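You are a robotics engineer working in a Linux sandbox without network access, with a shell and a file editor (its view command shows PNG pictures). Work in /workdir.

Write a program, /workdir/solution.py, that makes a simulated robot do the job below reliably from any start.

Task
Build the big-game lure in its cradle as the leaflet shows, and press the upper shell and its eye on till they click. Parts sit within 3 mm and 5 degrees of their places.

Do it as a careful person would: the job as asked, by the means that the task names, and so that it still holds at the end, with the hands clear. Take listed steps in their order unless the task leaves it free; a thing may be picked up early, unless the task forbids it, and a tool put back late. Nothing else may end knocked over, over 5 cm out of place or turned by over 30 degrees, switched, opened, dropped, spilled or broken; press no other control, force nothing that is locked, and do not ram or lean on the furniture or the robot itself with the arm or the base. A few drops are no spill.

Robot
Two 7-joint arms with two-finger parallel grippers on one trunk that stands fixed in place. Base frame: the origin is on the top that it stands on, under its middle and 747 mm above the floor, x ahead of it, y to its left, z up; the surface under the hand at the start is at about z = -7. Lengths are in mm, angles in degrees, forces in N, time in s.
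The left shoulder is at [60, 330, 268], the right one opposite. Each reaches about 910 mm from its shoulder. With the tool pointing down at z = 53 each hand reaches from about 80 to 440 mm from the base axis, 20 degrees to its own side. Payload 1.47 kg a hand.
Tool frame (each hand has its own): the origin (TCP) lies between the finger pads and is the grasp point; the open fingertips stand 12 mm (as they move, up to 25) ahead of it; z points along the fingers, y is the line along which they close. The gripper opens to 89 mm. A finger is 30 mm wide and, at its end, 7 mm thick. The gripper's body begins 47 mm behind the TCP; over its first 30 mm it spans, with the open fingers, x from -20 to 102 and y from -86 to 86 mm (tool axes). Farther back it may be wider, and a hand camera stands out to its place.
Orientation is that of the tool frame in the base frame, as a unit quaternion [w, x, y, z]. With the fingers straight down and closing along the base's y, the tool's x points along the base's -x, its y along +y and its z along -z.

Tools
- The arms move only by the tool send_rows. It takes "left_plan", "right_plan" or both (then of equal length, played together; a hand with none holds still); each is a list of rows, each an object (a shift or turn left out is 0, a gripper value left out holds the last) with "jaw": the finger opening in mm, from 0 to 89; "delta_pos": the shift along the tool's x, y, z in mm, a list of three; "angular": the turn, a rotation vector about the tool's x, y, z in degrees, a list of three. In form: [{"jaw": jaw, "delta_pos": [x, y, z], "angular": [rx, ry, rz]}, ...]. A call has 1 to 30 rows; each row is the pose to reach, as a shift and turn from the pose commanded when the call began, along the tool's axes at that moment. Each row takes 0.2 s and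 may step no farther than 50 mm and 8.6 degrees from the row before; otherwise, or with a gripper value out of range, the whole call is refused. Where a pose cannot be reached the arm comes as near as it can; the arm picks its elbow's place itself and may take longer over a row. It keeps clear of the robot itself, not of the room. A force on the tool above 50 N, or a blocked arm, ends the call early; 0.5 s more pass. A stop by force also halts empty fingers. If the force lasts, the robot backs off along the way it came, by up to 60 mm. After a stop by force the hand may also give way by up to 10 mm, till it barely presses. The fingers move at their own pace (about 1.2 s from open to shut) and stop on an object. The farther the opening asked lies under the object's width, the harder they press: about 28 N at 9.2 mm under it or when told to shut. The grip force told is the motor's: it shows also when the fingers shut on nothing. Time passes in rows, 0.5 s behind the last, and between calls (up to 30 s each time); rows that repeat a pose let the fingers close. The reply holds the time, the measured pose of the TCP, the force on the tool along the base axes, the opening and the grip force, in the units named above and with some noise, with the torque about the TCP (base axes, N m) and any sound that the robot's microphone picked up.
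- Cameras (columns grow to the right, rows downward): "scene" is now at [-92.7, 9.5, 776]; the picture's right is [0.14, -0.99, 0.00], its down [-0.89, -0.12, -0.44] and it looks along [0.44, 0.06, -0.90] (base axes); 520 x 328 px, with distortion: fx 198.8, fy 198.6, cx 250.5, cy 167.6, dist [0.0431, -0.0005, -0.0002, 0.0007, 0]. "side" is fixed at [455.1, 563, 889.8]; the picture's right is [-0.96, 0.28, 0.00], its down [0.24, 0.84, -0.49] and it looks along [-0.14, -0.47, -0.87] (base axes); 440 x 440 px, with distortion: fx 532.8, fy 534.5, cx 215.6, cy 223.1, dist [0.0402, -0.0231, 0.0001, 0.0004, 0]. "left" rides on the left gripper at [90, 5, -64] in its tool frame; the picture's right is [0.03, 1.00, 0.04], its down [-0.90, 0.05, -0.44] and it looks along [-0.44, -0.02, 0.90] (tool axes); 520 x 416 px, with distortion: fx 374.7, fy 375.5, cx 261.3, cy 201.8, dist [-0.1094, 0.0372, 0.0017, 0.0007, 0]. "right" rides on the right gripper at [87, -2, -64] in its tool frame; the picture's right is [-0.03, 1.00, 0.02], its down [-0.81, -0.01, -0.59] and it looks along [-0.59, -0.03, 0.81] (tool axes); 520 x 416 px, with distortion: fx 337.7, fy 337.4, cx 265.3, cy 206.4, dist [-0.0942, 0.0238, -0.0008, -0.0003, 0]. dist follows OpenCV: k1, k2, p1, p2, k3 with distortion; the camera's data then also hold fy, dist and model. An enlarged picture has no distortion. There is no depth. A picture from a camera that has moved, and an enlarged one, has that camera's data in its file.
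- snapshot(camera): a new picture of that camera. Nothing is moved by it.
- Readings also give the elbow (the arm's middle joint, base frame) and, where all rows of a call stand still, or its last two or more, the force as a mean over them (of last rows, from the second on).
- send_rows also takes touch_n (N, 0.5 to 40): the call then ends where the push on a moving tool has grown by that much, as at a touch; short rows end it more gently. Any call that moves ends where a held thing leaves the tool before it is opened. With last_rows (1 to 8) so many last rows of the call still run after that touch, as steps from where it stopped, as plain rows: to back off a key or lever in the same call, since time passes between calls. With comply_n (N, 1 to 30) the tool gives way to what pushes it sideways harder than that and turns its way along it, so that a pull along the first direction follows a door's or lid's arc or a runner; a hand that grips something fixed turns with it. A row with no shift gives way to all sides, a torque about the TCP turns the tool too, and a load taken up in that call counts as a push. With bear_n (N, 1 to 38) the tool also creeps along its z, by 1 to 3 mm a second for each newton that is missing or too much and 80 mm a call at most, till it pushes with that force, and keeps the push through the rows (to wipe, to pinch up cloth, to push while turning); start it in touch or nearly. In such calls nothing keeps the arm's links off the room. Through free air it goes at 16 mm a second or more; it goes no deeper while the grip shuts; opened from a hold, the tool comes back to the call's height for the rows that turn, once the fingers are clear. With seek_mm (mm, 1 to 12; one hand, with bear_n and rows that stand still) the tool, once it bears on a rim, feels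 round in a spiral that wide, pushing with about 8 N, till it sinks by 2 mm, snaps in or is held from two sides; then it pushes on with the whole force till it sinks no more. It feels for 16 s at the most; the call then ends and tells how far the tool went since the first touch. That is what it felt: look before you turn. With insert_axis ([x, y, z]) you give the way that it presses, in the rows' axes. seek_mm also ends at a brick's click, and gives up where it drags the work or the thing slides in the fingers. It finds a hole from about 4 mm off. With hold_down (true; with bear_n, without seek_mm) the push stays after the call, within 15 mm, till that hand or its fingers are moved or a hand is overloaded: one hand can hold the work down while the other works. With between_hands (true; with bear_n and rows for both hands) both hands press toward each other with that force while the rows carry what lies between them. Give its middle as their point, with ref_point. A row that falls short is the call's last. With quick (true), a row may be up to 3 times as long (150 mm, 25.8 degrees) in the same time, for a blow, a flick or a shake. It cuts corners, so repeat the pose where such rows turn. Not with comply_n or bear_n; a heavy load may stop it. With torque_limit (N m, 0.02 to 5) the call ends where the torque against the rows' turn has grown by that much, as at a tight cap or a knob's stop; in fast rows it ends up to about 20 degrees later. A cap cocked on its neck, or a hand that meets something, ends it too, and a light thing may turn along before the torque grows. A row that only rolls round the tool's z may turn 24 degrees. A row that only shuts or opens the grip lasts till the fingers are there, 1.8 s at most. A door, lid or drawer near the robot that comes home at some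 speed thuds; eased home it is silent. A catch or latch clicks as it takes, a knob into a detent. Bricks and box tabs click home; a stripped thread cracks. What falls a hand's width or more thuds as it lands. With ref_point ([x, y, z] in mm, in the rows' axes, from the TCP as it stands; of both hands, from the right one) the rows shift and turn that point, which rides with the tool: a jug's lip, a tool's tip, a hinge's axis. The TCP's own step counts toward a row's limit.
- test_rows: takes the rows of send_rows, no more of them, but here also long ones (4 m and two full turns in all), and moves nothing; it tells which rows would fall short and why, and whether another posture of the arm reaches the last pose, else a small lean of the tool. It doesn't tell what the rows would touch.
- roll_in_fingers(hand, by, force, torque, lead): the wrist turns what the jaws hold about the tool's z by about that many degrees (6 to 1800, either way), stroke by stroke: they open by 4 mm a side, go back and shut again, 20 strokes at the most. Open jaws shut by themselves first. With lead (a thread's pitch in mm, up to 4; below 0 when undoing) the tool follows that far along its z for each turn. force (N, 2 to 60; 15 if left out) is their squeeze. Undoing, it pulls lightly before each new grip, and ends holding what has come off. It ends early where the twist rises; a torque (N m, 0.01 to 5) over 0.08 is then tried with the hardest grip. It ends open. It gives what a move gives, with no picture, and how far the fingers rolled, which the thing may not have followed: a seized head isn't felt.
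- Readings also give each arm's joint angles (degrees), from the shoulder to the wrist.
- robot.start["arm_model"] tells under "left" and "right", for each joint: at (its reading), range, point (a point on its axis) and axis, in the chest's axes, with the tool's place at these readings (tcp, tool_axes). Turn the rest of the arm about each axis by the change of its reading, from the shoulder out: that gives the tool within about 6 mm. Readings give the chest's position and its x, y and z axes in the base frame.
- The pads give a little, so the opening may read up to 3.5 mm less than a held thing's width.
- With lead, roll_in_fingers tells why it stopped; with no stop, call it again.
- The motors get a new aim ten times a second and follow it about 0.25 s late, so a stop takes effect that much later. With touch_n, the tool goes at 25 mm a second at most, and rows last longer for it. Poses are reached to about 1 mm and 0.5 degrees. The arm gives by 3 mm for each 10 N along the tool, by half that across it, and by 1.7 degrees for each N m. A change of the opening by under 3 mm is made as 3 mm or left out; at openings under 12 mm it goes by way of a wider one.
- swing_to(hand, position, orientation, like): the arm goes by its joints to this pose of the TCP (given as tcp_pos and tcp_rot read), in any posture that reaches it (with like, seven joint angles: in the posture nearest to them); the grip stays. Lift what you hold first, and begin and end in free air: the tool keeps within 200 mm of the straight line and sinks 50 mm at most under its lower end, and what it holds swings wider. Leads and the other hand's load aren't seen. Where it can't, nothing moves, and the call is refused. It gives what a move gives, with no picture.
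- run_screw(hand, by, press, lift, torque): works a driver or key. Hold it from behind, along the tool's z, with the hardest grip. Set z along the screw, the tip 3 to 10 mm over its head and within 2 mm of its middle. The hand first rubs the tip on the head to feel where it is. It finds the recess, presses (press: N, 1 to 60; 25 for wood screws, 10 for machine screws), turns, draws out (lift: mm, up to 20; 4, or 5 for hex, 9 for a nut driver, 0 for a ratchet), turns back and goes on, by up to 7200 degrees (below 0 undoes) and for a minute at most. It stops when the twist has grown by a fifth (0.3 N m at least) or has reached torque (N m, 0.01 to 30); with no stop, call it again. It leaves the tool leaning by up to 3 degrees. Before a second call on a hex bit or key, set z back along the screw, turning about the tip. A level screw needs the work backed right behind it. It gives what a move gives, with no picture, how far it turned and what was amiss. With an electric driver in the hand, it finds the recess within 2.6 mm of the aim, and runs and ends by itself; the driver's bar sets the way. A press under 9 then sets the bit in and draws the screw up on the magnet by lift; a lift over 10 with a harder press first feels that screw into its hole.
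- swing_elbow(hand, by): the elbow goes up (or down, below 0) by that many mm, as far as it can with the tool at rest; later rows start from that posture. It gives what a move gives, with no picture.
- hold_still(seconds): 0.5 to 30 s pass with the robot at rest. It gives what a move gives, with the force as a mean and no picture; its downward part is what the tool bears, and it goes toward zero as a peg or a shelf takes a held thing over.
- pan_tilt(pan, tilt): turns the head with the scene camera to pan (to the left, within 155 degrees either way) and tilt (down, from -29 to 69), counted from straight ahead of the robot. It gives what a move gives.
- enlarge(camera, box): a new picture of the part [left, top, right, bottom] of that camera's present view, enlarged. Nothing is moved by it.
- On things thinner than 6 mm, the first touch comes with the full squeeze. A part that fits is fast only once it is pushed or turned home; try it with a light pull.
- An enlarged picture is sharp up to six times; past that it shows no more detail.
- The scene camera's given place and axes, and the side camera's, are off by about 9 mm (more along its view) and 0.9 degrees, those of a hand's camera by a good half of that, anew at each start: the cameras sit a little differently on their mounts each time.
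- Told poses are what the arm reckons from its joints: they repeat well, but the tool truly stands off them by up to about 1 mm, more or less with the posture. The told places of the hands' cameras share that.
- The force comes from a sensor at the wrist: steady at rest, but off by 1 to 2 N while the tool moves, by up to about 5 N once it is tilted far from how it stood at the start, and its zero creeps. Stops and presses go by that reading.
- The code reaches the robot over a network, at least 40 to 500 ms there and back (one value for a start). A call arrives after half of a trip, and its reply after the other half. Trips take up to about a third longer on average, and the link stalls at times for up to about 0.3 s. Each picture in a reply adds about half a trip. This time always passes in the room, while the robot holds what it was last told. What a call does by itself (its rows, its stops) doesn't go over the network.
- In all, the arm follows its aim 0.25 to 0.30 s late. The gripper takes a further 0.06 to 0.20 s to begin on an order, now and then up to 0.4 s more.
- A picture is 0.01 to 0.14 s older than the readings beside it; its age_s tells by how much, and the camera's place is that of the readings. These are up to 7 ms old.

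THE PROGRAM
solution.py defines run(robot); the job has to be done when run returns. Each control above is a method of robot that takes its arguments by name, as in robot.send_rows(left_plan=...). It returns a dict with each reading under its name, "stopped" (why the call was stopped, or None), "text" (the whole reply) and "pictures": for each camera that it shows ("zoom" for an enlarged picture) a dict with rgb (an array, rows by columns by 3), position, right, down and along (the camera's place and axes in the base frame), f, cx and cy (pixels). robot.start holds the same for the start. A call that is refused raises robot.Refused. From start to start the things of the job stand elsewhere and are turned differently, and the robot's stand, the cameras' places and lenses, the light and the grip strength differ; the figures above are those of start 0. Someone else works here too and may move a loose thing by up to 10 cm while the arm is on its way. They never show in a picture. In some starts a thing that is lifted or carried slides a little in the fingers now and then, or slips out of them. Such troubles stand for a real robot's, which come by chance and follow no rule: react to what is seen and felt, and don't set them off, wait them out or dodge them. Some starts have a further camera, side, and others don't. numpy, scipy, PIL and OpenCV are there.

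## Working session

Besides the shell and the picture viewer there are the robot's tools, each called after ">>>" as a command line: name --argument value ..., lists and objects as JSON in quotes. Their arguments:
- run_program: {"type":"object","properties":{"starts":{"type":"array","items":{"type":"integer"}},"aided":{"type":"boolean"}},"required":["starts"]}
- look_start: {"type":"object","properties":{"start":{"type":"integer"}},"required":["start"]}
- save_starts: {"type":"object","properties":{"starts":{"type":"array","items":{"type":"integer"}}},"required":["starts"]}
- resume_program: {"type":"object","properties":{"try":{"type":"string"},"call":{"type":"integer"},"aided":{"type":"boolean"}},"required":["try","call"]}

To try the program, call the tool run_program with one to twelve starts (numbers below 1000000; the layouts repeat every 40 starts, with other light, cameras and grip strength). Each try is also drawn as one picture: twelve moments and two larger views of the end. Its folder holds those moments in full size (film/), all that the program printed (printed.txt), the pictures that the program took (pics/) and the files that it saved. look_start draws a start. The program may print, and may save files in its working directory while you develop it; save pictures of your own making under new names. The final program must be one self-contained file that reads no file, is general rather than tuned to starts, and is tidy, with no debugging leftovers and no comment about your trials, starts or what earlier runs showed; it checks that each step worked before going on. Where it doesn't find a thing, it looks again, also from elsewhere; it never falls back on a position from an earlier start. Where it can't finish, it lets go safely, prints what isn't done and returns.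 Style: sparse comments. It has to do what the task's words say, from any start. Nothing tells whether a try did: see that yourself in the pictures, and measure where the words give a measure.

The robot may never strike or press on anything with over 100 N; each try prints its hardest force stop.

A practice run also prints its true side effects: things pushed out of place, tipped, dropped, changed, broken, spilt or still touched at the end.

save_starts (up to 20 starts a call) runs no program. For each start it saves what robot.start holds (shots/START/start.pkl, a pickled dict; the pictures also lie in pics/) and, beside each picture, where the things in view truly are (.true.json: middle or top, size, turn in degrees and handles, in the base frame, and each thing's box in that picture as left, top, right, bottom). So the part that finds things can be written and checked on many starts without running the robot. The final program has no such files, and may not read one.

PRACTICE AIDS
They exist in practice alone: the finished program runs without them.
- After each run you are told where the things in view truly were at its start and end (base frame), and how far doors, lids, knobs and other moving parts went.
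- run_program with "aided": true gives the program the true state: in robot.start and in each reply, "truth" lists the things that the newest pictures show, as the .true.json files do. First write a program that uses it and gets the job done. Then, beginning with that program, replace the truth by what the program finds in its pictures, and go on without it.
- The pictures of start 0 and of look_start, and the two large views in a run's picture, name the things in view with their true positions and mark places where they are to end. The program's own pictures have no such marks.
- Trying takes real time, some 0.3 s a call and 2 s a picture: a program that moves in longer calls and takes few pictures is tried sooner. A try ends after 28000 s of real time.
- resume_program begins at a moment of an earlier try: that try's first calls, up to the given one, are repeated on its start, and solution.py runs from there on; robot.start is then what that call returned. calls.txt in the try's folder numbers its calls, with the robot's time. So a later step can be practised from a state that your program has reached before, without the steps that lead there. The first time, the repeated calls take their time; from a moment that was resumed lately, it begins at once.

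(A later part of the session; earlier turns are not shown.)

```bash
cd /workdir && ls && cat src/a_geo.py
```

```text
build.sh
mont.py
off
pics
runs
shots
solution.py
src
start0
tab.py
tab2.py
v
"""Builds the big-game lure in its cradle. Lengths in mm, angles in degrees, poses as 4x4 matrices."""
from itertools import product

import cv2
import numpy as np
from scipy.interpolate import CubicSpline
from scipy.spatial import ConvexHull
from scipy.spatial.transform import Rotation

UP = np.array([0.0, 0.0, 1.0])


# ---------------------------------------------------------------- poses

def shift(x=0.0, y=0.0, z=0.0):
    pose = np.eye(4)
    pose[:3, 3] = x, y, z
    return pose


def turn(x=0.0, y=0.0, z=0.0):
    pose = np.eye(4)
    pose[:3, :3] = cv2.Rodrigues(np.radians([x, y, z]))[0]
    return pose


def inv(pose):
    return np.linalg.inv(pose)


def apply(pose, points):
    return np.asarray(points, float) @ pose[:3, :3].T + pose[:3, 3]


def norm(v):
    return np.linalg.norm(v, axis=-1)


def unit(v):
    return v / (norm(v)[..., None] + 1e-12)


def wrap(angle):
    return (angle + 180) % 360 - 180


def heading(v):
    return np.degrees(np.arctan2(v[..., 1], v[..., 0]))


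def angle_between(a, b):
    return np.degrees(np.arccos(np.clip((unit(a) * unit(b)).sum(-1), -1, 1)))


def rotvec(pose):
    return Rotation.from_matrix(pose[:3, :3]).as_rotvec(degrees=True)


def nudged(pose, twist, pivot):
    """The pose turned by twist[3:] about the pivot and shifted by twist[:3]."""
    return shift(*(pivot + twist[:3])) @ turn(*twist[3:]) @ shift(*-pivot) @ pose


def facing_down(yaw, lean=0.0):
    """Tool orientation with the camera on the side of yaw; a positive lean raises the camera."""
    return turn(z=yaw) @ turn(x=180) @ turn(y=lean)


# ---------------------------------------------------------------- shapes, at nominal size

SHELL_HEIGHT = 17.0
SHELL_FLOOR = -13.6
CRADLE_HEIGHT = 20.0
BOARD_HEIGHT = 9.0
STUD = (80.0, 3.0)
# x, half width and wall thickness along the lure's outline
OUTLINE = [(105, 0, 3.1), (103.7, 4.85, 3.0), (98.9, 10.1, 2.85), (89.5, 15.8, 2.85), (73.9, 21.55, 3.0),
           (53.2, 25.97, 3.15), (28.6, 27.75, 3.15), (-1, 27.15, 3.1), (-35.4, 23.8, 2.85),
           (-69.9, 17.86, 2.45), (-91.5, 13.3, 2.45), (-100.7, 9.7, 2.85), (-104.1, 5.3, 3.2), (-105, 0, 3.2)]
# height and inset of a shell's wall
DOME = [(0, 0), (6, 0.03), (10, 0.34), (13, 0.96), (15, 2.6), (16.4, 4.2), (17, 6.4)]
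# radius, length, chamfer
CYLINDERS = {"weight": (6.5, 26.0, 1.0), "rattle": (8.0, 26.0, 1.2), "hanger": (5.5, 23.5, 1.0)}
# kind, x, y and yaw of the sockets, in the leaflet's order
SOCKETS = [("weight", -50, -7, 0), ("weight", -26, -10.5, 0), ("weight", -2, -12.5, 0),
           ("rattle", 14, 12.5, 0), ("rattle", 44, 10, 0),
           ("hanger", 91, 0, 0), ("hanger", 28, -13.8, -90), ("hanger", -91, 0, 180)]
LIP_SLOT = shift(70.06, -13.15) @ turn(z=-50.2)
BRIGHT, DARK = 1, -1


def circle(radius, x=0.0, y=0.0, z=0.0, count=48):
    a = np.linspace(0, 2 * np.pi, count + 1)
    return np.c_[x + radius * np.cos(a), y + radius * np.sin(a), np.full(count + 1, float(z))]


def lathe(profile, x=0.0, y=0.0, count=48):
    return np.concatenate([circle(radius, x, y, z, count)[1:] for radius, z in profile])


def grid(xs, ys, zs):
    return np.array(list(product(xs, ys, zs)), float)


def polyline(corners, pieces=4):
    corners = np.array(corners, float)
    at = np.linspace(0, len(corners) - 1, pieces * (len(corners) - 1) + 1)
    return np.column_stack([np.interp(at, range(len(corners)), column) for column in corners.T])


def mark(line, half_width=0.0, tone=0, normal=UP):
    """Rows of point, tangent, surface normal (zero for a wire), half width (zero for an edge) and tone."""
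    rows = np.zeros((len(line) - 1, 11))
    rows[:, :3], rows[:, 3:6] = (line[1:] + line[:-1]) / 2, unit(line[1:] - line[:-1])
    rows[:, 6:9], rows[:, 9], rows[:, 10] = normal, half_width, tone
    return rows


def ring_mark(radius, x, y, z, count=24, **style):
    return mark(circle(radius / np.cos(np.pi / count), x, y, z, count), **style)


def outline(inset=0.0, z=0.0, count=160):
    """The lure's closed outline and the wall's thickness along it."""
    half = np.array(OUTLINE, float)
    knots = np.r_[half, half[-2::-1] * [1, -1, 1]]
    along = np.r_[0, np.cumsum(norm(np.diff(knots[:, :2], axis=0)))]
    curve = CubicSpline(along, knots, bc_type="periodic")(np.linspace(0, along[-1], count + 1))
    return np.c_[curve[:, :2] * [1 - inset / 100, 1 - inset / 28], np.full(count + 1, float(z))], curve[:, 2]


class Solid:
    """A convex body."""

    def __init__(self, corners):
        self.corners = corners
        self.planes = np.unique(ConvexHull(corners).equations.round(5), axis=0)

    def blocks(self, eye, points, grow):
        """Whether the body, grown a little, lies between the eye and each point."""
        rate = (points - eye) @ self.planes[:, :3].T + 1e-9
        crossing = (grow - self.planes[:, :3] @ eye - self.planes[:, 3]) / rate
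        return np.where(rate < 0, crossing, 0).max(1) < np.where(rate > 0, crossing, 1).min(1)

    def drape(self, line):
        top = self.planes[self.planes[:, 2] > 0.05]
        return np.c_[line, (-(line @ top[:, :2].T + top[:, 3]) / top[:, 2]).min(1)]

    def cloud(self, step):
        spans = [np.linspace(a, b, int((b - a) / step) + 2) for a, b in zip(self.corners.min(0), self.corners.max(0))]
        points = grid(*spans)
        return np.r_[points[(points @ self.planes[:, :3].T + self.planes[:, 3]).max(1) < 0.3], self.corners[::3]]


class Shape:
    """What a part looks like: the outlines of its convex solids and the marks on it."""

    def __init__(self, scale, solids, marks, hollow=False):
        self.solids = [Solid(scale * corners) for corners in solids]
        self.marks = np.concatenate(marks)
        self.marks[:, [0, 1, 2, 9]] *= scale
        self.hollow = hollow
        points = np.concatenate([solid.corners for solid in self.solids])
        self.centre = (points.min(0) + points.max(0)) / 2
        points = np.r_[points, self.marks[:, :3]]
        self.radius = norm(points - self.centre).max()
        self.step = 3.0 if self.radius > 60 else 1.2
        self.cloud = np.concatenate([solid.cloud(self.step + 2) for solid in self.solids] + [self.marks[::2, :3]])

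    def outline_marks(self, solid, pixels, eye):
        hull = solid.corners[cv2.convexHull(pixels.astype(np.float32), returnPoints=False).ravel()]
        sides = np.roll(hull, -1, axis=0) - hull
        along = np.r_[0, np.cumsum(norm(np.cross(sides, unit(hull - eye))))]
        at = np.interp(np.arange(0.1, along[-1], self.step), along, range(len(along)))
        side = at.astype(int)
        rows = np.zeros((len(at), 11))
        rows[:, :3], rows[:, 3:6] = hull[side] + (at - side)[:, None] * sides[side], unit(sides[side])
        for other in self.solids:
            if other is not solid:
                rows = rows[~other.blocks(eye, 2 * rows[:, :3] - eye, -0.05)]
        return rows

    def seen_marks(self, pose, view):
        """The marks and outlines that show in the view, in the part's frame."""
        eye = apply(inv(pose), view.eye)
        rows = self.marks.copy()
        sight = unit(eye - rows[:, :3])
        wire = norm(rows[:, 6:9]) == 0
        rows[wire, 6:9] = sight[wire]
        rows = rows[(rows[:, 6:9] * sight).sum(1) > 0.15]
        if not self.hollow:
            for solid in self.solids:
                rows = rows[~solid.blocks(eye, rows[:, :3], -0.1)]
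            rows = np.concatenate([rows] + [self.outline_marks(solid, view.project(apply(pose, solid.corners)), eye)
                                            for solid in self.solids])
        return rows


def cradle_shape(scale):
    spots = [(x, side * y) for x, y in ((99.7, 15.3), (-102.6, 14.35)) for side in (-1, 1)]
    pegs = [lathe([(4, 0), (4, 7.3), (1.8, 11.3)], x, y, 24) for x, y in spots]
    return Shape(scale, pegs, [mark(outline(-1.95)[0], 0.7, DARK), ring_mark(6, *STUD, 0)])


def lower_shape(scale):
    edge, wall = outline()
    middle = edge + np.cross(UP, unit(np.gradient(edge, axis=0))) * wall[:, None] / 2
    marks = [mark(middle, (wall[1:] + wall[:-1]) / 4, BRIGHT)]
    for kind, x, y, _ in SOCKETS:
        top = -5.4 if kind == "hanger" else -3.4
        marks.append(ring_mark(CYLINDERS[kind][0] + 1.25, x, y, top, half_width=0.78, tone=BRIGHT))
    for rib in ([(-4, 2.78, -3), (4, 2.78, -3)], [(-4, -2.78, -3), (4, -2.78, -3)], [(-13, -3, -3), (-13, 3, -3)]):
        marks.append(mark(apply(LIP_SLOT, polyline(rib)), 0.82, BRIGHT))
    marks += [ring_mark(1.2, x, y, 8.15, 6) for x, y in ((-71, 2), (69, 8))]
    return Shape(scale, [np.concatenate([outline(inset, -z, 60)[0] for z, inset in DOME])], marks, hollow=True)


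def upper_shape(scale):
    dome = Solid(np.concatenate([outline(inset, z, 120)[0] for z, inset in DOME]))
    lines = [([(56.73, 16.8), (53.54, 2.86), (56.72, -11.23), (62, -18.6)], 0.6),
             ([(60.86, -6.75), (63.1, -14.68), (67, -18.2)], 1.25), ([(88.07, -5.47), (96.63, -3.77)], 0.6)]
    for k in range(-6, 6):
        stripe = np.array([(-0.2, 6.88 if k % 2 else 4.06), (-3.11, 13.53), (1.39, 20.68)]) + [9.59 * k, 0]
        lines.append((stripe if k > -4 else stripe[:2], 1.2))
    marks = [mark(dome.drape(polyline(line)), half_width, DARK) for line, half_width in lines]
    return Shape(scale, [dome.corners], marks + [ring_mark(2.05, *STUD, 20.9, 12)])


def cylinder_shape(scale, kind):
    radius, length, chamfer = CYLINDERS[kind]
    face = radius - chamfer
    marks = [ring_mark(face, 0, 0, length), ring_mark(face, 0, 0, 0, normal=-UP),
             ring_mark(radius, 0, 0, length - chamfer), ring_mark(radius, 0, 0, chamfer, normal=-UP)]
    if kind == "hanger":
        marks += [ring_mark(4.15, 20.6, 0, length / 2, half_width=0.9, normal=0),
                  mark(polyline([(6, 0, length / 2), (15, 0, length / 2)], 10), 0.9, normal=0)]
    return Shape(scale, [lathe([(face, 0), (radius, chamfer), (radius, length - chamfer), (face, length)])], marks)


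def lip_shape(scale):
    profile = [(24.6, 13.6), (27.4, 16.7), (43.45, 16.7), (50.9, 10.6), (52.8, 0)]
    blade = np.concatenate([grid([x], (-1.38, 1.38), (-z, z)) for x, z in profile])
    neck = grid((0, 25.5), (-1.38, 1.38), (-13.6, 13.6))
    marks = []
    for side in (-1, 1):
        marks.append(ring_mark(2.65, 0, 0, 13.6 * side, 16, normal=side * UP)[2:-2])
        for y in (-1.38, 1.38):
            for start, end, z in ((3, 24, 13.6 * side), (28, 43, 16.7 * side)):
                marks.append(mark(polyline([(start, y, z), (end, y, z)], 8), normal=side * UP))
    return Shape(scale, [blade, neck, lathe([(2.65, -13.6), (2.65, 13.6)], count=24)], marks)


def eye_shape(scale):
    body = lathe([(7.2, 0), (7.2, 3.95), (6.9, 5.65), (5.6, 7.0), (3.95, 7.4)])
    return Shape(scale, [body], [ring_mark(3.95, 0, 0, 7.4)])


def make_shapes(scale):
    shapes = {kind: cylinder_shape(scale, kind) for kind in CYLINDERS}
    shapes.update({"cradle": cradle_shape(scale), "lower shell": lower_shape(scale),
                   "upper shell": upper_shape(scale), "lip": lip_shape(scale), "eye": eye_shape(scale)})
    return shapes


def tip_reach(opening):
    """How far the fingertips stand ahead of the TCP."""
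    return np.sqrt(55 ** 2 - (opening / 2 - 9) ** 2) - 30


def finger_boxes(opening):
    """Spans in x, y and z of the fingers, in the tool frame."""
    tip, pad = tip_reach(opening), opening / 2
    boxes = []
    for side in (-1, 1):
        boxes += [[(-15.5, 15.5), sorted((side * pad, side * (pad + 7))), (tip - 42, tip)],
                  [(-9, 9), sorted((side * pad, side * (pad + 13))), (tip - 42, tip - 8)],
                  [(-15.5, 15.5), sorted((side * (pad + 2), side * (pad + 42))), (-60, tip - 40)]]
    return boxes


def hand_boxes(opening):
    body = [[(-38, 38), (-58, 58), (-150, -45)], [(-62, -30), (-18, 18), (-116, -72)],
            [(30, 114), (-24, 24), (-125, -56)], [(-60, 60), (-60, 60), (-300, -150)]]
    return np.array(finger_boxes(opening) + body, float)
```

```bash
cd /workdir && cat src/b_vision.py src/c_arm.py
```

```text
# ---------------------------------------------------------------- pictures

def camera_pose(picture):
    pose = shift(*picture["position"])
    pose[:3, :3] = Rotation.from_matrix(np.c_[picture["right"], picture["down"], picture["along"]]).as_matrix()
    return pose


class View:
    """Enlarged pictures from one camera pose, joined into one pinhole picture."""

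    def __init__(self, pictures, mount_error=np.eye(4)):
        self.told = camera_pose(pictures[-1])
        self.correct(mount_error)
        self.f = float(np.mean([p["f"] for p in pictures]))
        spans = np.array([(np.array([(0, 0), p["rgb"].shape[1::-1]]) - [p["cx"], p["cy"]]) * self.f / p["f"]
                          for p in pictures])
        self.centre = -spans[:, 0].min(0)
        self.size = np.round(spans[:, 1].max(0) + self.centre).astype(int)
        total = np.zeros((self.size[1], self.size[0], 4), np.float32)
        for picture, span in zip(pictures, spans):
            tile = np.dstack([picture["rgb"], np.ones(picture["rgb"].shape[:2])]).astype(np.float32)
            warp = np.c_[np.eye(2) * self.f / picture["f"], span[0] + self.centre]
            total += cv2.warpAffine(tile, warp, tuple(self.size))
        self.covered = total[..., 3] > 0.01
        self.rgb = cv2.GaussianBlur(total[..., :3] / np.maximum(total[..., 3:], 0.01), (0, 0), 0.8)
        self.blockers = []

    def correct(self, mount_error):
        self.pose = self.told @ mount_error
        self.eye = self.pose[:3, 3]

    def project(self, points):
        local = (points - self.eye) @ self.pose[:3, :3]
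        return local[..., :2] / np.maximum(local[..., 2:], 1) * self.f + self.centre

    def rays(self, pixels):
        flat = (np.asarray(pixels, float) - self.centre) / self.f
        return flat @ self.pose[:3, :2].T + self.pose[:3, 2]

    def on_level(self, rays, z):
        return self.eye + rays * (z - self.eye[2]) / np.minimum(rays[..., 2:], -1e-3)

    def pixel_size(self, point):
        return max((point - self.eye) @ self.pose[:3, 2], 1) / self.f

    def sample(self, pixels, blur=0.0):
        rgb = cv2.GaussianBlur(self.rgb, (0, 0), blur) if blur > 0.5 else self.rgb
        return cv2.remap(rgb, pixels.astype(np.float32), None, cv2.INTER_CUBIC, borderMode=cv2.BORDER_REPLICATE)

    def shows(self, points, blockers=(), grow=0.4):
        pixels = self.project(points)
        free = ((pixels > 3) & (pixels < self.size - 4)).all(1)
        for solid, pose in [*self.blockers, *blockers]:
            back = inv(pose)
            free &= ~solid.blocks(apply(back, self.eye), apply(back, points), grow)
        return free

    def plan(self, centre, radius, pixel):
        """The picture laid on the level of centre, indexed by x and y, and the point of each cell."""
        steps = np.arange(-int(radius / pixel), int(radius / pixel) + 1) * pixel
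        points = centre + np.stack(np.meshgrid(steps, steps, [0.0], indexing="ij"), -1)[:, :, 0]
        return self.sample(self.project(points), 0.45 * pixel / self.pixel_size(centre)), points


def match(shape, poses, view, radius, pixel, keep=1, blockers=()):
    """Slides each pose level by up to radius to where its edges agree best with the view; the best come first."""
    centre = apply(poses[0], shape.centre)
    half = int((1.15 * shape.radius + 12) / pixel)
    flat, points = view.plan(centre, radius + half * pixel, pixel)
    flat = cv2.GaussianBlur(flat, (0, 0), 0.6)
    gx, gy = np.gradient(flat, axis=(0, 1))
    xx, yy, xy = (cv2.GaussianBlur(v.sum(2), (0, 0), 0.6) for v in (gx * gx, gy * gy, gx * gy))
    floor = 25 + 0.5 * cv2.GaussianBlur(xx + yy, (0, 0), 2.5)
    field = np.dstack([xx - yy, 2 * xy]) / (xx + yy + floor)[..., None]
    found = []
    for pose in poses:
        rows = shape.seen_marks(pose, view)
        if radius < 25:
            rows = rows[view.shows(apply(pose, rows[:, :3]), blockers)]
        if len(rows) < 10:
            continue
        spots, ahead = (view.on_level(apply(pose, rows[:, :3] + d * rows[:, 3:6]) - view.eye, centre[2]) for d in (0, 0.1))
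        tangents = unit(ahead - spots)
        doubled = np.radians(2 * heading(tangents))
        template = np.zeros((2 * half + 1, 2 * half + 1, 2), np.float32)
        for side in (-1, 1):
            cells = np.round((spots + side * rows[:, 9:10] * np.cross(UP, tangents) - centre) / pixel).astype(int)
            cells = np.clip(cells + half, 0, 2 * half)
            np.add.at(template, (cells[:, 0], cells[:, 1]), np.c_[np.cos(doubled), np.sin(doubled)])
        scores = cv2.matchTemplate(field, template, cv2.TM_CCORR) / (2 * len(rows))
        i, j = np.unravel_index(scores.argmax(), scores.shape)
        found.append((scores[i, j], shift(*(points[i + half, j + half] - centre)) @ pose))
    return [pose for _, pose in sorted(found, key=lambda entry: -entry[0])[:keep]]


def trace(shape, pose, view, reach, blockers=()):
    """Looks up to reach beside each visible mark for its picture.

    Gives the marks' points, the normals of the planes of sight in which they were found, and weights."""
    rows = shape.seen_marks(pose, view)
    rows = rows[view.shows(apply(pose, rows[:, :3]), blockers)]
    if not len(rows):
        return np.zeros((0, 3)), np.zeros((0, 3)), np.zeros(0)
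    across = unit(np.cross(rows[:, 6:9], rows[:, 3:6])) * rows[:, 9:10]
    pixels, ahead, beside = (view.project(apply(pose, rows[:, :3] + d)) for d in (0, 0.1 * rows[:, 3:6], across))
    tangents = unit(ahead - pixels)
    normals = tangents[:, ::-1] * [1, -1]
    half_widths = np.abs(((beside - pixels) * normals).sum(1))
    half_widths = np.where(rows[:, 9] > 0, np.maximum(half_widths, 1.2), 0)
    span = int(np.clip(reach / view.pixel_size(apply(pose, shape.centre)), 2, 60))
    offsets = np.arange(-span - 1, span + 1.1, 0.5)
    strength, tones = 1.0, rows[:, 10:]
    for side in (-1, 1):
        line = pixels[:, None] + (offsets + side * half_widths[:, None])[..., None] * normals[:, None]
        colours = sum(view.sample(line + d * tangents[:, None]) for d in (-1.5, 0, 1.5)) / 3
        slope = colours[:, 2:] - colours[:, :-2]
        strength = strength * np.where(tones == 0, norm(slope) / 1.7, np.maximum(-side * tones * slope.mean(2), 0))
    strength, offsets = np.sqrt(strength), offsets[2:-2]
    before, peak, after = strength[:, :-2], strength[:, 1:-1], strength[:, 2:]
    merit = np.sqrt(peak) * ((peak >= before) & (peak > after)) * np.exp(-0.8 * (offsets / span) ** 2)
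    best = np.arange(len(rows)), merit.argmax(1)
    fine = 0.25 * (after[best] - before[best]) / (np.abs(2 * peak[best] - before[best] - after[best]) + 1e-6)
    found = pixels + (offsets[best[1]] + np.clip(fine, -0.5, 0.5))[:, None] * normals
    weights = np.clip((peak[best] - 1.0) / 2.5, 0, 1) * (merit[best] > 0)
    return rows[:, :3], unit(np.cross(view.rays(found), view.rays(found + tangents))), weights


def robust_step(jacobian, residuals, weights, widths, sigmas, offset):
    """Gauss-Newton step with a prior; residuals beyond their widths count less and less."""
    step = np.zeros(len(sigmas))
    for _ in range(4):
        w = weights / (1 + ((residuals + jacobian @ step) / widths) ** 2) ** 2
        step = -np.linalg.solve(jacobian.T @ (jacobian * w[:, None]) + np.diag(sigmas ** -2.0),
                                jacobian.T @ (w * residuals) + offset / sigmas ** 2)
    return step


def fit(shape, pose, views, sigmas, reaches=(1.5, 1.0, 0.6, 0.4), axes=np.eye(3), blockers=()):
    """Draws the pose onto the edges in the views, within sigmas (three shifts, three turns) along the axes.

    Gives the pose as the last view has it, and the share of the marks found in the worst view."""
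    sigmas = np.r_[sigmas, np.full(3 * len(views) - 3, 0.25), np.full(3, 1e-3)]
    state = np.zeros(len(sigmas))
    for reach in reaches:
        pivot = apply(pose, shape.centre)
        blocks = []
        for k, view in enumerate(views):
            own = slice(6 + 3 * k, 9 + 3 * k)
            points, planes, weights = trace(shape, shift(*state[own]) @ pose, view, reach, blockers)
            points = apply(pose, points)
            jacobian = np.zeros((len(points), len(state)))
            jacobian[:, :6] = np.c_[planes @ axes, np.radians(np.cross(points - pivot, planes)) @ axes]
            jacobian[:, own] = planes
            residuals = ((points + state[own] - view.eye) * planes).sum(1)
            blocks.append((jacobian, residuals, weights, np.full(len(points), view.pixel_size(pivot))))
        jacobian, residuals, weights, pixel = map(np.concatenate, zip(*blocks))
        step = robust_step(jacobian, residuals, weights / np.maximum(0.2, pixel) ** 2,
                           np.maximum(0.5 * reach, pixel), sigmas, state)
        state += step
        pose = nudged(pose, np.r_[axes @ step[:3], axes @ step[3:6]], pivot)
    shares = [(weights * np.exp(-((residuals + jacobian @ step) / np.maximum(0.25, pixel)) ** 2)).sum()
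              / max(len(weights), 25) for jacobian, residuals, weights, pixel in blocks]
    return pose, min(shares)


def best_fit(shape, poses, views, sigmas, **options):
    fits = [fit(shape, pose, views, sigmas, **options) for pose in poses]
    return max(fits, key=lambda entry: entry[1], default=(None, 0.0))


def solve_mount(shape, sightings, scale_sigma):
    """From (view, pose) sightings of one level part: the camera's error on its mount, the part's pose,
    its size against the shape's, and how far the sightings disagree."""
    traces = [trace(shape, pose, view, 0.6) for view, pose in sightings]
    traces = [(points, planes @ view.pose[:3, :3], w) for (points, planes, w), (view, _) in zip(traces, sightings)]
    first = sightings[0][1]
    sigmas = np.r_[3, 3, 5, 0.4, 0.4, 0.4, 30, 30, 30, 5, scale_sigma, np.tile([0.3] * 3 + [0.06] * 3, len(traces))]

    def unpack(x):
        pose = shift(*(first[:3, 3] + x[6:9])) @ turn(z=heading(first[:3, 0]) + x[9])
        return shift(*x[:3]) @ turn(*x[3:6]), pose, 1 + x[10], x[11:].reshape(-1, 6)

    def residuals(x):
        error, pose, scale, slacks = unpack(x)
        return np.concatenate([
            (apply(inv(view.told @ error) @ nudged(pose, slack, pose[:3, 3]), scale * points) * planes).sum(1)
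            for (view, _), (points, planes, _), slack in zip(sightings, traces, slacks)])

    state = np.zeros(len(sigmas))
    weights = np.concatenate([w for _, _, w in traces]) / 0.3 ** 2
    for width in (100, 20, 2, 0.5, 0.3):
        now = residuals(state)
        jacobian = np.column_stack([(residuals(state + d) - now) / 1e-4 for d in 1e-4 * np.eye(len(state))])
        state += robust_step(jacobian, now, weights, width, sigmas, state)
    error, pose, scale, slacks = unpack(state)
    return error, pose, scale, norm(slacks[:, :3]).max()


# ---------------------------------------------------------------- arms

class Trouble(Exception):
    """A step did not work."""


def enlarged(robot, camera, lens, pose, points, tiles):
    """Pictures, tiles by tiles, that cover the points as far as the camera at this pose sees them."""
    height, width = lens["rgb"].shape[:2]
    size = np.array([width, height], float)
    local = apply(inv(pose), points)
    local = np.c_[np.clip(local[:, :2] / np.maximum(local[:, 2:], 1), -1.3, 1.3), np.ones(len(local))]
    matrix = np.array([[lens["f"], 0, lens["cx"]], [0, lens.get("fy", lens["f"]), lens["cy"]], [0, 0, 1]])
    pixels = cv2.projectPoints(local, np.zeros(3), np.zeros(3), matrix, lens.get("dist"))[0][:, 0]
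    low, high = np.clip(pixels.min(0), 0, size), np.clip(pixels.max(0), 0, size)
    tile = size * np.clip(((high - low) / size).max() / (0.92 * tiles + 0.08), 1 / 6, 1)
    counts = np.maximum(np.ceil(((high - low) / tile - 0.08) / 0.92 - 0.01), 1).astype(int)
    pictures = []
    for cell in product(*map(range, counts)):
        middle = np.clip((low + high) / 2 + (cell - (counts - 1) / 2) * 0.92 * tile, tile / 2, size - tile / 2)
        box = np.r_[middle - tile / 2, middle + tile / 2].round(2).tolist()
        pictures.append(robot.enlarge(camera=camera, box=box)["pictures"]["zoom"])
    return pictures


class Arm:
    def __init__(self, robot, side):
        self.robot, self.side = robot, side
        model = robot.start["arm_model"][side]
        self.shoulder = np.add(robot.start["chest position"], model["point"][0])
        self.sense = np.sign(model["axis"][0][2])
        self.note(robot.start)
        self.lens = robot.start["pictures"].get(side) or robot.snapshot(camera=side)["pictures"][side]
        self.mount = inv(self.pose) @ camera_pose(self.lens)
        self.mount_error = np.eye(4)

    def note(self, reply):
        w, x, y, z = reply[self.side + "_tcp_rot"]
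        self.pose = shift(*reply[self.side + "_tcp_pos"])
        self.pose[:3, :3] = Rotation.from_quat([x, y, z, w]).as_matrix()
        self.joints = np.array(reply[self.side + "_joint angles"], float)
        self.opening = reply[self.side + "_opening"]
        self.force = np.array(reply[self.side + "_ft_force"], float)
        return reply

    def bearing(self, pose):
        return heading(pose[:3, 3] - self.shoulder)

    def posture(self, pose):
        """Wrist centre from the shoulder, wrist bend and tool roll that the pose needs with the elbow up."""
        z = pose[:3, 2]
        flange = pose[:3, 3] - 247 * z - self.shoulder
        forearm = unit(flange * [1, 1, 0])
        for _ in range(4):
            offset = unit(forearm - (forearm @ z) * z)
            wrist = flange - 76 * offset
            span = norm(wrist)
            slope = (np.arcsin(wrist[2] / span) - np.radians(12.75)
                     - np.arccos(np.clip((span ** 2 + 351 ** 2 - 298 ** 2) / (702 * span), -1, 1)))
            forearm = np.cos(slope) * unit(wrist * [1, 1, 0]) + np.sin(slope) * UP
        return wrist, angle_between(forearm, z), heading(offset @ pose[:3, :2])

    def strain(self, pose):
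        """About 0 for an easy pose; from about 10 on it is likely out of reach."""
        wrist, bend, roll = self.posture(pose)
        excess = [(175 - norm(wrist)) / 12, (norm(wrist) - 590) / 16, (25 - bend) / 8, (bend - 115) / 10,
                  (abs(roll) - 163) / 5]
        return float((np.maximum(excess, 0) ** 2).sum())

    def aimed(self, target, distance, yaw, lean):
        """The tool pose whose camera has the target in the middle of its picture."""
        tool = facing_down(yaw, lean)
        return shift(*(target - apply(tool @ self.mount, [0, 0, distance]))) @ tool

    def rows(self, start, poses, jaw=None):
        steps = [inv(start) @ pose for pose in poses]
        grip = {} if jaw is None else {"jaw": float(np.clip(jaw, 0, 89))}
        return {self.side + "_plan": [{"delta_pos": s[:3, 3].tolist(), "angular": rotvec(s).tolist(), **grip}
                                      for s in steps]}

    def can_follow(self, poses):
        try:
            return "fall short" not in self.robot.test_rows(**self.rows(self.pose, poses))["text"]
        except self.robot.Refused:
            return False

    def follow(self, poses, step=40.0, jaw=None, **options):
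        """Moves straight from pose to pose, by at most step a row. Only a touch that was asked for may stop it."""
        start, dense = self.pose, []
        for a, b in zip([start] + poses, poses):
            travel, spin = b[:3, 3] - a[:3, 3], rotvec(inv(a) @ b)
            count = int(max(norm(travel) / step, norm(spin) / 8.3)) + 1
            dense += [shift(*(travel * k / count)) @ a @ turn(*(spin * k / count)) for k in range(1, count + 1)]
        dense.append(dense[-1])
        for first in range(0, len(dense), 30):
            part = dense[first:first + 30]
            reply = self.note(self.robot.send_rows(**self.rows(start, part, jaw), **options))
            start = part[-1]
            if reply["stopped"]:
                break
        if not options and (reply["stopped"] or norm((self.pose - poses[-1])[:3, 3]) > 12):
            raise Trouble(f"the {self.side} arm did not arrive ({reply['stopped'] or 'out of reach'})")
        return reply

    def rise(self, by, step=25.0, **options):
        return self.follow([shift(z=by) @ self.pose], step, **options)

    def set_jaw(self, opening):
        return self.note(self.robot.send_rows(**self.rows(np.eye(4), [np.eye(4)], opening)))

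    def swing(self, pose):
        """Goes to an upright tool pose by the joints, into the elbow-up posture."""
        x, y, z, w = Rotation.from_matrix(pose[:3, :3]).as_quat().tolist()
        like = [self.sense * self.bearing(pose), -25, 0, 140, 0, 65, -self.sense * self.posture(pose)[2]]
        self.note(self.robot.swing_to(hand=self.side, position=pose[:3, 3].tolist(), orientation=[w, x, y, z],
                                      like=[float(angle) for angle in like]))

    def look(self, points, tiles=1):
        camera = self.pose @ self.mount @ self.mount_error
        view = View(enlarged(self.robot, self.side, self.lens, camera, points, tiles), self.mount_error)
        self.pose = view.tool = view.told @ inv(self.mount)
        view.blockers = [(Solid(grid(*box)), view.tool) for box in finger_boxes(self.opening)]
        return view
```

```bash
cd /workdir && cat src/d_job.py src/dev.py src/e3.py; cat build.sh mont.py; ls runs runs/007_start22; cat runs/007_start22/printed.txt | tail -40
```

```text
def around(centre, radius):
    return circle(radius, *centre, 12)


def rescaled(pose, view, scale):
    """Where a part of nominal size would look as one of that scale does at the pose."""
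    return shift(*((pose[:3, 3] - view.eye) * (1 / scale - 1))) @ pose


class Job:
    def __init__(self, robot):
        self.robot = robot
        self.left, self.right = Arm(robot, "left"), Arm(robot, "right")
        self.scale, self.shapes, self.table = 1.0, make_shapes(1.0), -5.0

    def park_pose(self, arm):
        return shift(arm.shoulder[0] + 240, arm.shoulder[1] - (100 if arm is self.right else 0), 290) @ facing_down(0)

    def start_up(self):
        for arm in (self.left, self.right):
            x, y, z = arm.pose[:3, 3]
            arm.follow([shift(min(x, 370) - x, 0, max(z, 310) - z) @ arm.pose])
            arm.swing(self.park_pose(arm))

    def scene_view(self, points, tiles):
        lens = self.robot.snapshot(camera="scene")["pictures"]["scene"]
        return View(enlarged(self.robot, "scene", lens, camera_pose(lens), points, tiles))

    def find_cradle(self, view):
        shape = self.shapes["cradle"]
        middle = shift(270, -50, self.table + CRADLE_HEIGHT)
        poses = [middle @ turn(z=yaw) for yaw in range(0, 360, 3)]
        poses = match(shape, poses, view, 260, 2.5, keep=3)
        poses = [found for pose in poses for flip in (0, 180) for found in match(
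            shape, [rescaled(pose, view, k) @ turn(z=flip + d) for k in (1, 0.94, 0.97, 1.03, 1.06) for d in (-1, 0, 1)],
            view, 30, 1.2)]
        pose, share = best_fit(shape, poses, [view], [20, 20, 20, 0.7, 0.7, 3], reaches=(3, 2, 1.5, 1.5))
        spot = view.on_level(pose[:3, 3] - view.eye, middle[2, 3])
        return shift(*spot) @ turn(z=heading(pose[:3, 0])), share

    def calibrate(self, arm, scale_sigma):
        shape, sightings = self.shapes["cradle"], []
        for roll, lean, distance in ((0, 5, 260), (60, -12, 200), (140, 20, 400), (120, -10, 200), (-70, 30, 190), (-140, -5, 330)):
            bearing = arm.bearing(self.cradle)
            options = [(abs(r) / 30 + abs(l) / 10 + abs(d) / 40, arm.aimed(self.cradle[:3, 3], distance + d, bearing + roll + r, lean + l))
                       for r in (-20, 0, 20) for l in (-10, 0, 10, 20) for d in (-30, 0, 40)]
            pose = min(options, key=lambda o: o[0] + arm.strain(o[1]) + max(0, 30 - self.leaflet_gap(o[1])) + max(0, 85 - o[1][2, 3]))[1]
            route = self.route(arm, arm.pose, pose)
            if not arm.can_follow(route):
                print('skip', roll, arm.strain(pose))
                continue
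            arm.follow(route)
            view = arm.look(apply(self.cradle, grid((-135, 135), (-50, 50), [0])))
            poses = [rescaled(self.cradle, view, k) @ turn(z=d) for k in (1, 0.94, 0.97, 1.03, 1.06) for d in (-2, -1, 0, 1, 2)]
            pose, share = best_fit(shape, match(shape, poses, view, 40, 1.2, keep=2), [view], [10, 10, 10, 0.7, 0.7, 3], reaches=(3, 2, 1.2, 0.8, 0.6))
            print('cal', arm.side, roll, round(share, 2), arm.joints, np.round(arm.posture(arm.pose)[1:]))
            if share > 0.5:
                sightings.append((view, pose))
                error, self.cradle, scale, slack = solve_mount(shape, sightings, scale_sigma)
        print('calibrated', error[:3, 3], rotvec(error), self.cradle[:3, 3], heading(self.cradle[:3, 0]), 270 * scale * self.scale, slack)
        arm.mount_error = error
        self.scale *= scale
        self.shapes = make_shapes(self.scale)
        self.table = self.cradle[2, 3] - CRADLE_HEIGHT * self.scale

    def find_leaflet(self, view):
        """Pose of the middle of the leaflet's lower edge, with x pointing behind it."""
        best = []
        for yaw in range(-30, 31, 2):
            frame = shift(500, 0, self.table) @ turn(z=yaw)
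            xs, ys = np.arange(-130, 130, 4.0), np.arange(-480, 480, 10.0)
            paper = view.sample(view.project(apply(frame, grid(xs, ys, [0])).reshape(len(xs), len(ys), 3)))[..., [0, 2]].min(2)
            rise = np.clip(np.log((paper[2:] + 10) / (paper[:-2] + 10)), 0, 0.6)
            score = cv2.blur(rise, (41, 1), borderType=cv2.BORDER_CONSTANT)
            i, j = np.unravel_index(score.argmax(), score.shape)
            best.append((score[i, j], frame @ shift(xs[i + 1], ys[j])))
        return max(best, key=lambda entry: entry[0])[::-1]

    def leaflet_gap(self, pose, load=np.zeros((0, 3))):
        points = apply(inv(self.leaflet) @ pose, np.r_[HAND_CORNERS, load])
        return np.max([points @ [-0.89, 0, 0.45], points[:, 2] - 265, np.abs(points[:, 1]) - 215], axis=0).min()

    def route(self, arm, start, goal, load=np.zeros((0, 3))):
        """Poses from start to goal that keep the wrist in its range and clear of the arm's column and the leaflet."""
        yaws = [heading(pose[:3, 1]) + 90 for pose in (start, goal)]
        tilts = [rotvec(inv(facing_down(yaw)) @ pose) for yaw, pose in zip(yaws, (start, goal))]
        rolls = [-arm.sense * arm.joints[6] if start is arm.pose else arm.posture(start)[2], arm.posture(goal)[2]]
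        spin = rolls[1] - rolls[0] + arm.bearing(goal) - arm.bearing(start)
        spin += wrap(yaws[1] - yaws[0] - spin)
        count = int(np.clip(max(norm((goal - start)[:3, 3]) / 70, abs(spin) / 40), 1, 8))
        poses = []
        for share in np.arange(1, count) / count:
            spot = start[:3, 3] + share * (goal - start)[:3, 3]
            out = (spot - arm.shoulder) * [1, 1, 0]
            spot = spot + unit(out) * max(0, 240 - norm(out))
            pose = shift(*spot) @ facing_down(yaws[0] + share * spin) @ turn(*(tilts[0] + share * (tilts[1] - tilts[0])))
            poses.append(shift(*(self.leaflet[:3, :3] @ [-0.89, 0, 0.45] * max(0, 30 - self.leaflet_gap(pose, load)))) @ pose)
        return poses + [goal]


HAND_CORNERS = np.concatenate([grid(*box) for box in hand_boxes(89)])

import pickle as _pk, time as _time
np.set_printoptions(suppress=True, precision=2, linewidth=200)
DUMP = []
def dump(tag, view, **kw):
    DUMP.append(dict(tag=tag, rgb=np.clip(view.rgb + 0.5, 0, 255).astype(np.uint8), state={k: v for k, v in view.__dict__.items() if k not in ('rgb', 'blockers')},
                     blockers=[(s.corners, p) for s, p in view.blockers], **kw))
def T(robot, name): return [t for t in robot.start['truth'] if name in t['name']]
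def run(robot):
    try: run1(robot)
    finally: _pk.dump(DUMP, open('dump.pkl', 'wb'))
def run1(robot):
    t0=_time.time()
    j = Job(robot); j.start_up(); print(j.left.joints, j.right.joints)
    robot.pan_tilt(pan=0, tilt=60)
    v = j.scene_view(grid((40, 640), (-420, 420), [0]), 2); dump('scene', v)
    j.cradle, sh = j.find_cradle(v); j.leaflet, sl = j.find_leaflet(v)
    cr = T(robot, 'cradle')[0]
    print('cradle', j.cradle[:3, 3], heading(j.cradle[:3, 0]), sh, 'true', apply(shift(*cr['centre']) @ turn(z=cr['yaw']), [0, 8.6, 4]), cr['yaw'], cr['size'][0])
    print('leaflet', j.leaflet[:3, 3], heading(j.leaflet[:3, 0]), sl, [(apply(shift(*l['centre']) @ turn(z=l['yaw'] + 90), [-96, 0, 0]), l['yaw'] + 90) for l in T(robot, 'leaflet')])
    dump('leaflet', j.scene_view(apply(j.leaflet, [(0, -230, 0), (0, 230, 0), (135, -230, 275), (135, 230, 275)]), 2), pose=j.leaflet)
    for arm, sig, centres in ((j.right, 0.05, [(290, -250), (290, -470)]), (j.left, 0.001, [(290, j.cradle[1, 3] + 290)])):
        j.calibrate(arm, sig)
        for c in centres:
            c = np.r_[c, j.table]
            opts = sorted([(arm.strain(p) + abs(l - 25) / 8 + max(0, 30 - j.leaflet_gap(p)), y, l, p) for y in range(0, 360, 15) for l in (5, 15, 25) for p in [arm.aimed(c, 420, y, l)]], key=lambda o: o[0])
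            for cost, y, l, p in opts[:12]:
                r = j.route(arm, arm.pose, p)
                if arm.can_follow(r):
                    arm.follow(r); print('survey', c, round(cost, 1), y, l, arm.joints)
                    dump('survey', arm.look(around(c, 260), 3), scale=j.scale, table=j.table, side=arm.side, cradle=j.cradle, leaflet=j.leaflet, centre=c); break
                print('no', y, l)
        arm.follow(j.route(arm, arm.pose, j.park_pose(arm))); print('parked', arm.joints)
    print('time', _time.time() - t0)
    for t in T(robot, 'shell'):
        P = shift(*t['centre']) @ turn(z=t['yaw'])
        if norm((P[:3, 3] - j.left.shoulder)[:2]) < 185:
            arm = j.left; arm.set_jaw(66)
            for flip in (0, 180):
                for x in (-20, 10, 40):
                    o = []
                    for lean in (-20, 0, 15, 30, 45):
                        G = P @ shift(x, 0, -5) @ facing_down(flip, lean) @ shift(z=-22)
                        r = j.route(arm, arm.pose, shift(z=70) @ G) + [G]
                        tx = robot.test_rows(**arm.rows(arm.pose, r))['text']
                        o.append(('OK' if 'fall short' not in tx else 'post' if 'another posture' in tx else 'no') + '/%d' % arm.strain(G))
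                    print('probe', flip, x, o)
#!/bin/bash
cd /workdir; cat src/a_geo.py src/b_vision.py src/c_arm.py src/d_*.py "$@" > solution.py; python3 -c "import ast;ast.parse(open('solution.py').read())"
import sys,cv2,numpy as np
def mont(ims,cols,scale=1.0,labels=None):
    ims=[cv2.resize(i,None,fx=scale,fy=scale,interpolation=cv2.INTER_CUBIC if scale>1 else cv2.INTER_AREA) for i in ims]
    h=max(i.shape[0] for i in ims); w=max(i.shape[1] for i in ims)
    rows=(len(ims)+cols-1)//cols
    o=np.zeros((rows*h,cols*w,3),np.uint8)
    for k,i in enumerate(ims):
        if i.ndim==2: i=cv2.cvtColor(i,cv2.COLOR_GRAY2BGR)
        o[(k//cols)*h:(k//cols)*h+i.shape[0],(k%cols)*w:(k%cols)*w+i.shape[1]]=i
        if labels: 
            cv2.putText(o,str(labels[k]),((k%cols)*w+3,(k//cols)*h+14),0,0.5,(0,0,0),3)
            cv2.putText(o,str(labels[k]),((k%cols)*w+3,(k//cols)*h+14),0,0.5,(0,255,255),1)
    return o
if __name__=='__main__':
    out,cols,scale=sys.argv[1],int(sys.argv[2]),float(sys.argv[3])
    cv2.imwrite(out,mont([cv2.imread(f) for f in sys.argv[4:]],cols,scale,[f.split('/')[-1][:-4] for f in sys.argv[4:]]))
runs:
002_start1
004_start0
005_start0
006_start0
007_start22

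runs/007_start22:
calls.txt
dump.pkl
film
film.png
pics
printed.txt
solution.py
[ -0.2 -48.6   0.1 145.6   0.1  83.1   0.1] [-21.3 -44.3  -0.9 143.4  -0.7  80.8 -22. ]
cradle [ 462.25 -188.9    15.  ] -166.19708820565245 0.11473126487946789 true [260.64  21.56  17.  ] -169.0 265.0
leaflet [456.34 -24.7   -5.  ] 6.000000000000001 0.59714806 [(array([456.72, -19.7 , 130.  ]), 7.0)]
cal right 0 0.11 [ -0.5  -6.7  22.3 131.7   5.1  50.  -20.2] [50. 17.]
cal right 60 0.16 [  6.1  -1.2  26.6 129.4 -12.2  57.2 -59.8] [57. 59.]
cal right 140 0.16 [   1.9    1.6    7.3   97.5    9.8   98.1 -150.7] [ 98. 151.]
cal right 120 0.1 [   5.    -8.5   20.3  144.5   -9.7   40.1 -106.9] [ 40. 103.]
cal right -70 0.14 [-43.3 -30.7  83.4 150.7   5.   23.6  68. ] [  36. -109.]
cal right -140 0.12 [-53.  -32.   49.7 133.2  30.9  69.6 101.7] [  62. -123.]
Traceback (most recent call last):
  File "solution.py", line 721, in run
    try: run1(robot)
         ~~~~^^^^^^^
  File "solution.py", line 734, in run1
    j.calibrate(arm, sig)
    ~~~~~~~~~~~^^^^^^^^^^
  File "solution.py", line 670, in calibrate
    print('calibrated', error[:3, 3], rotvec(error), self.cradle[:3, 3], heading(self.cradle[:3, 0]), 270 * scale * self.scale, slack)
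                        ^^^^^
UnboundLocalError: cannot access local variable 'error' where it is not associated with a value
```

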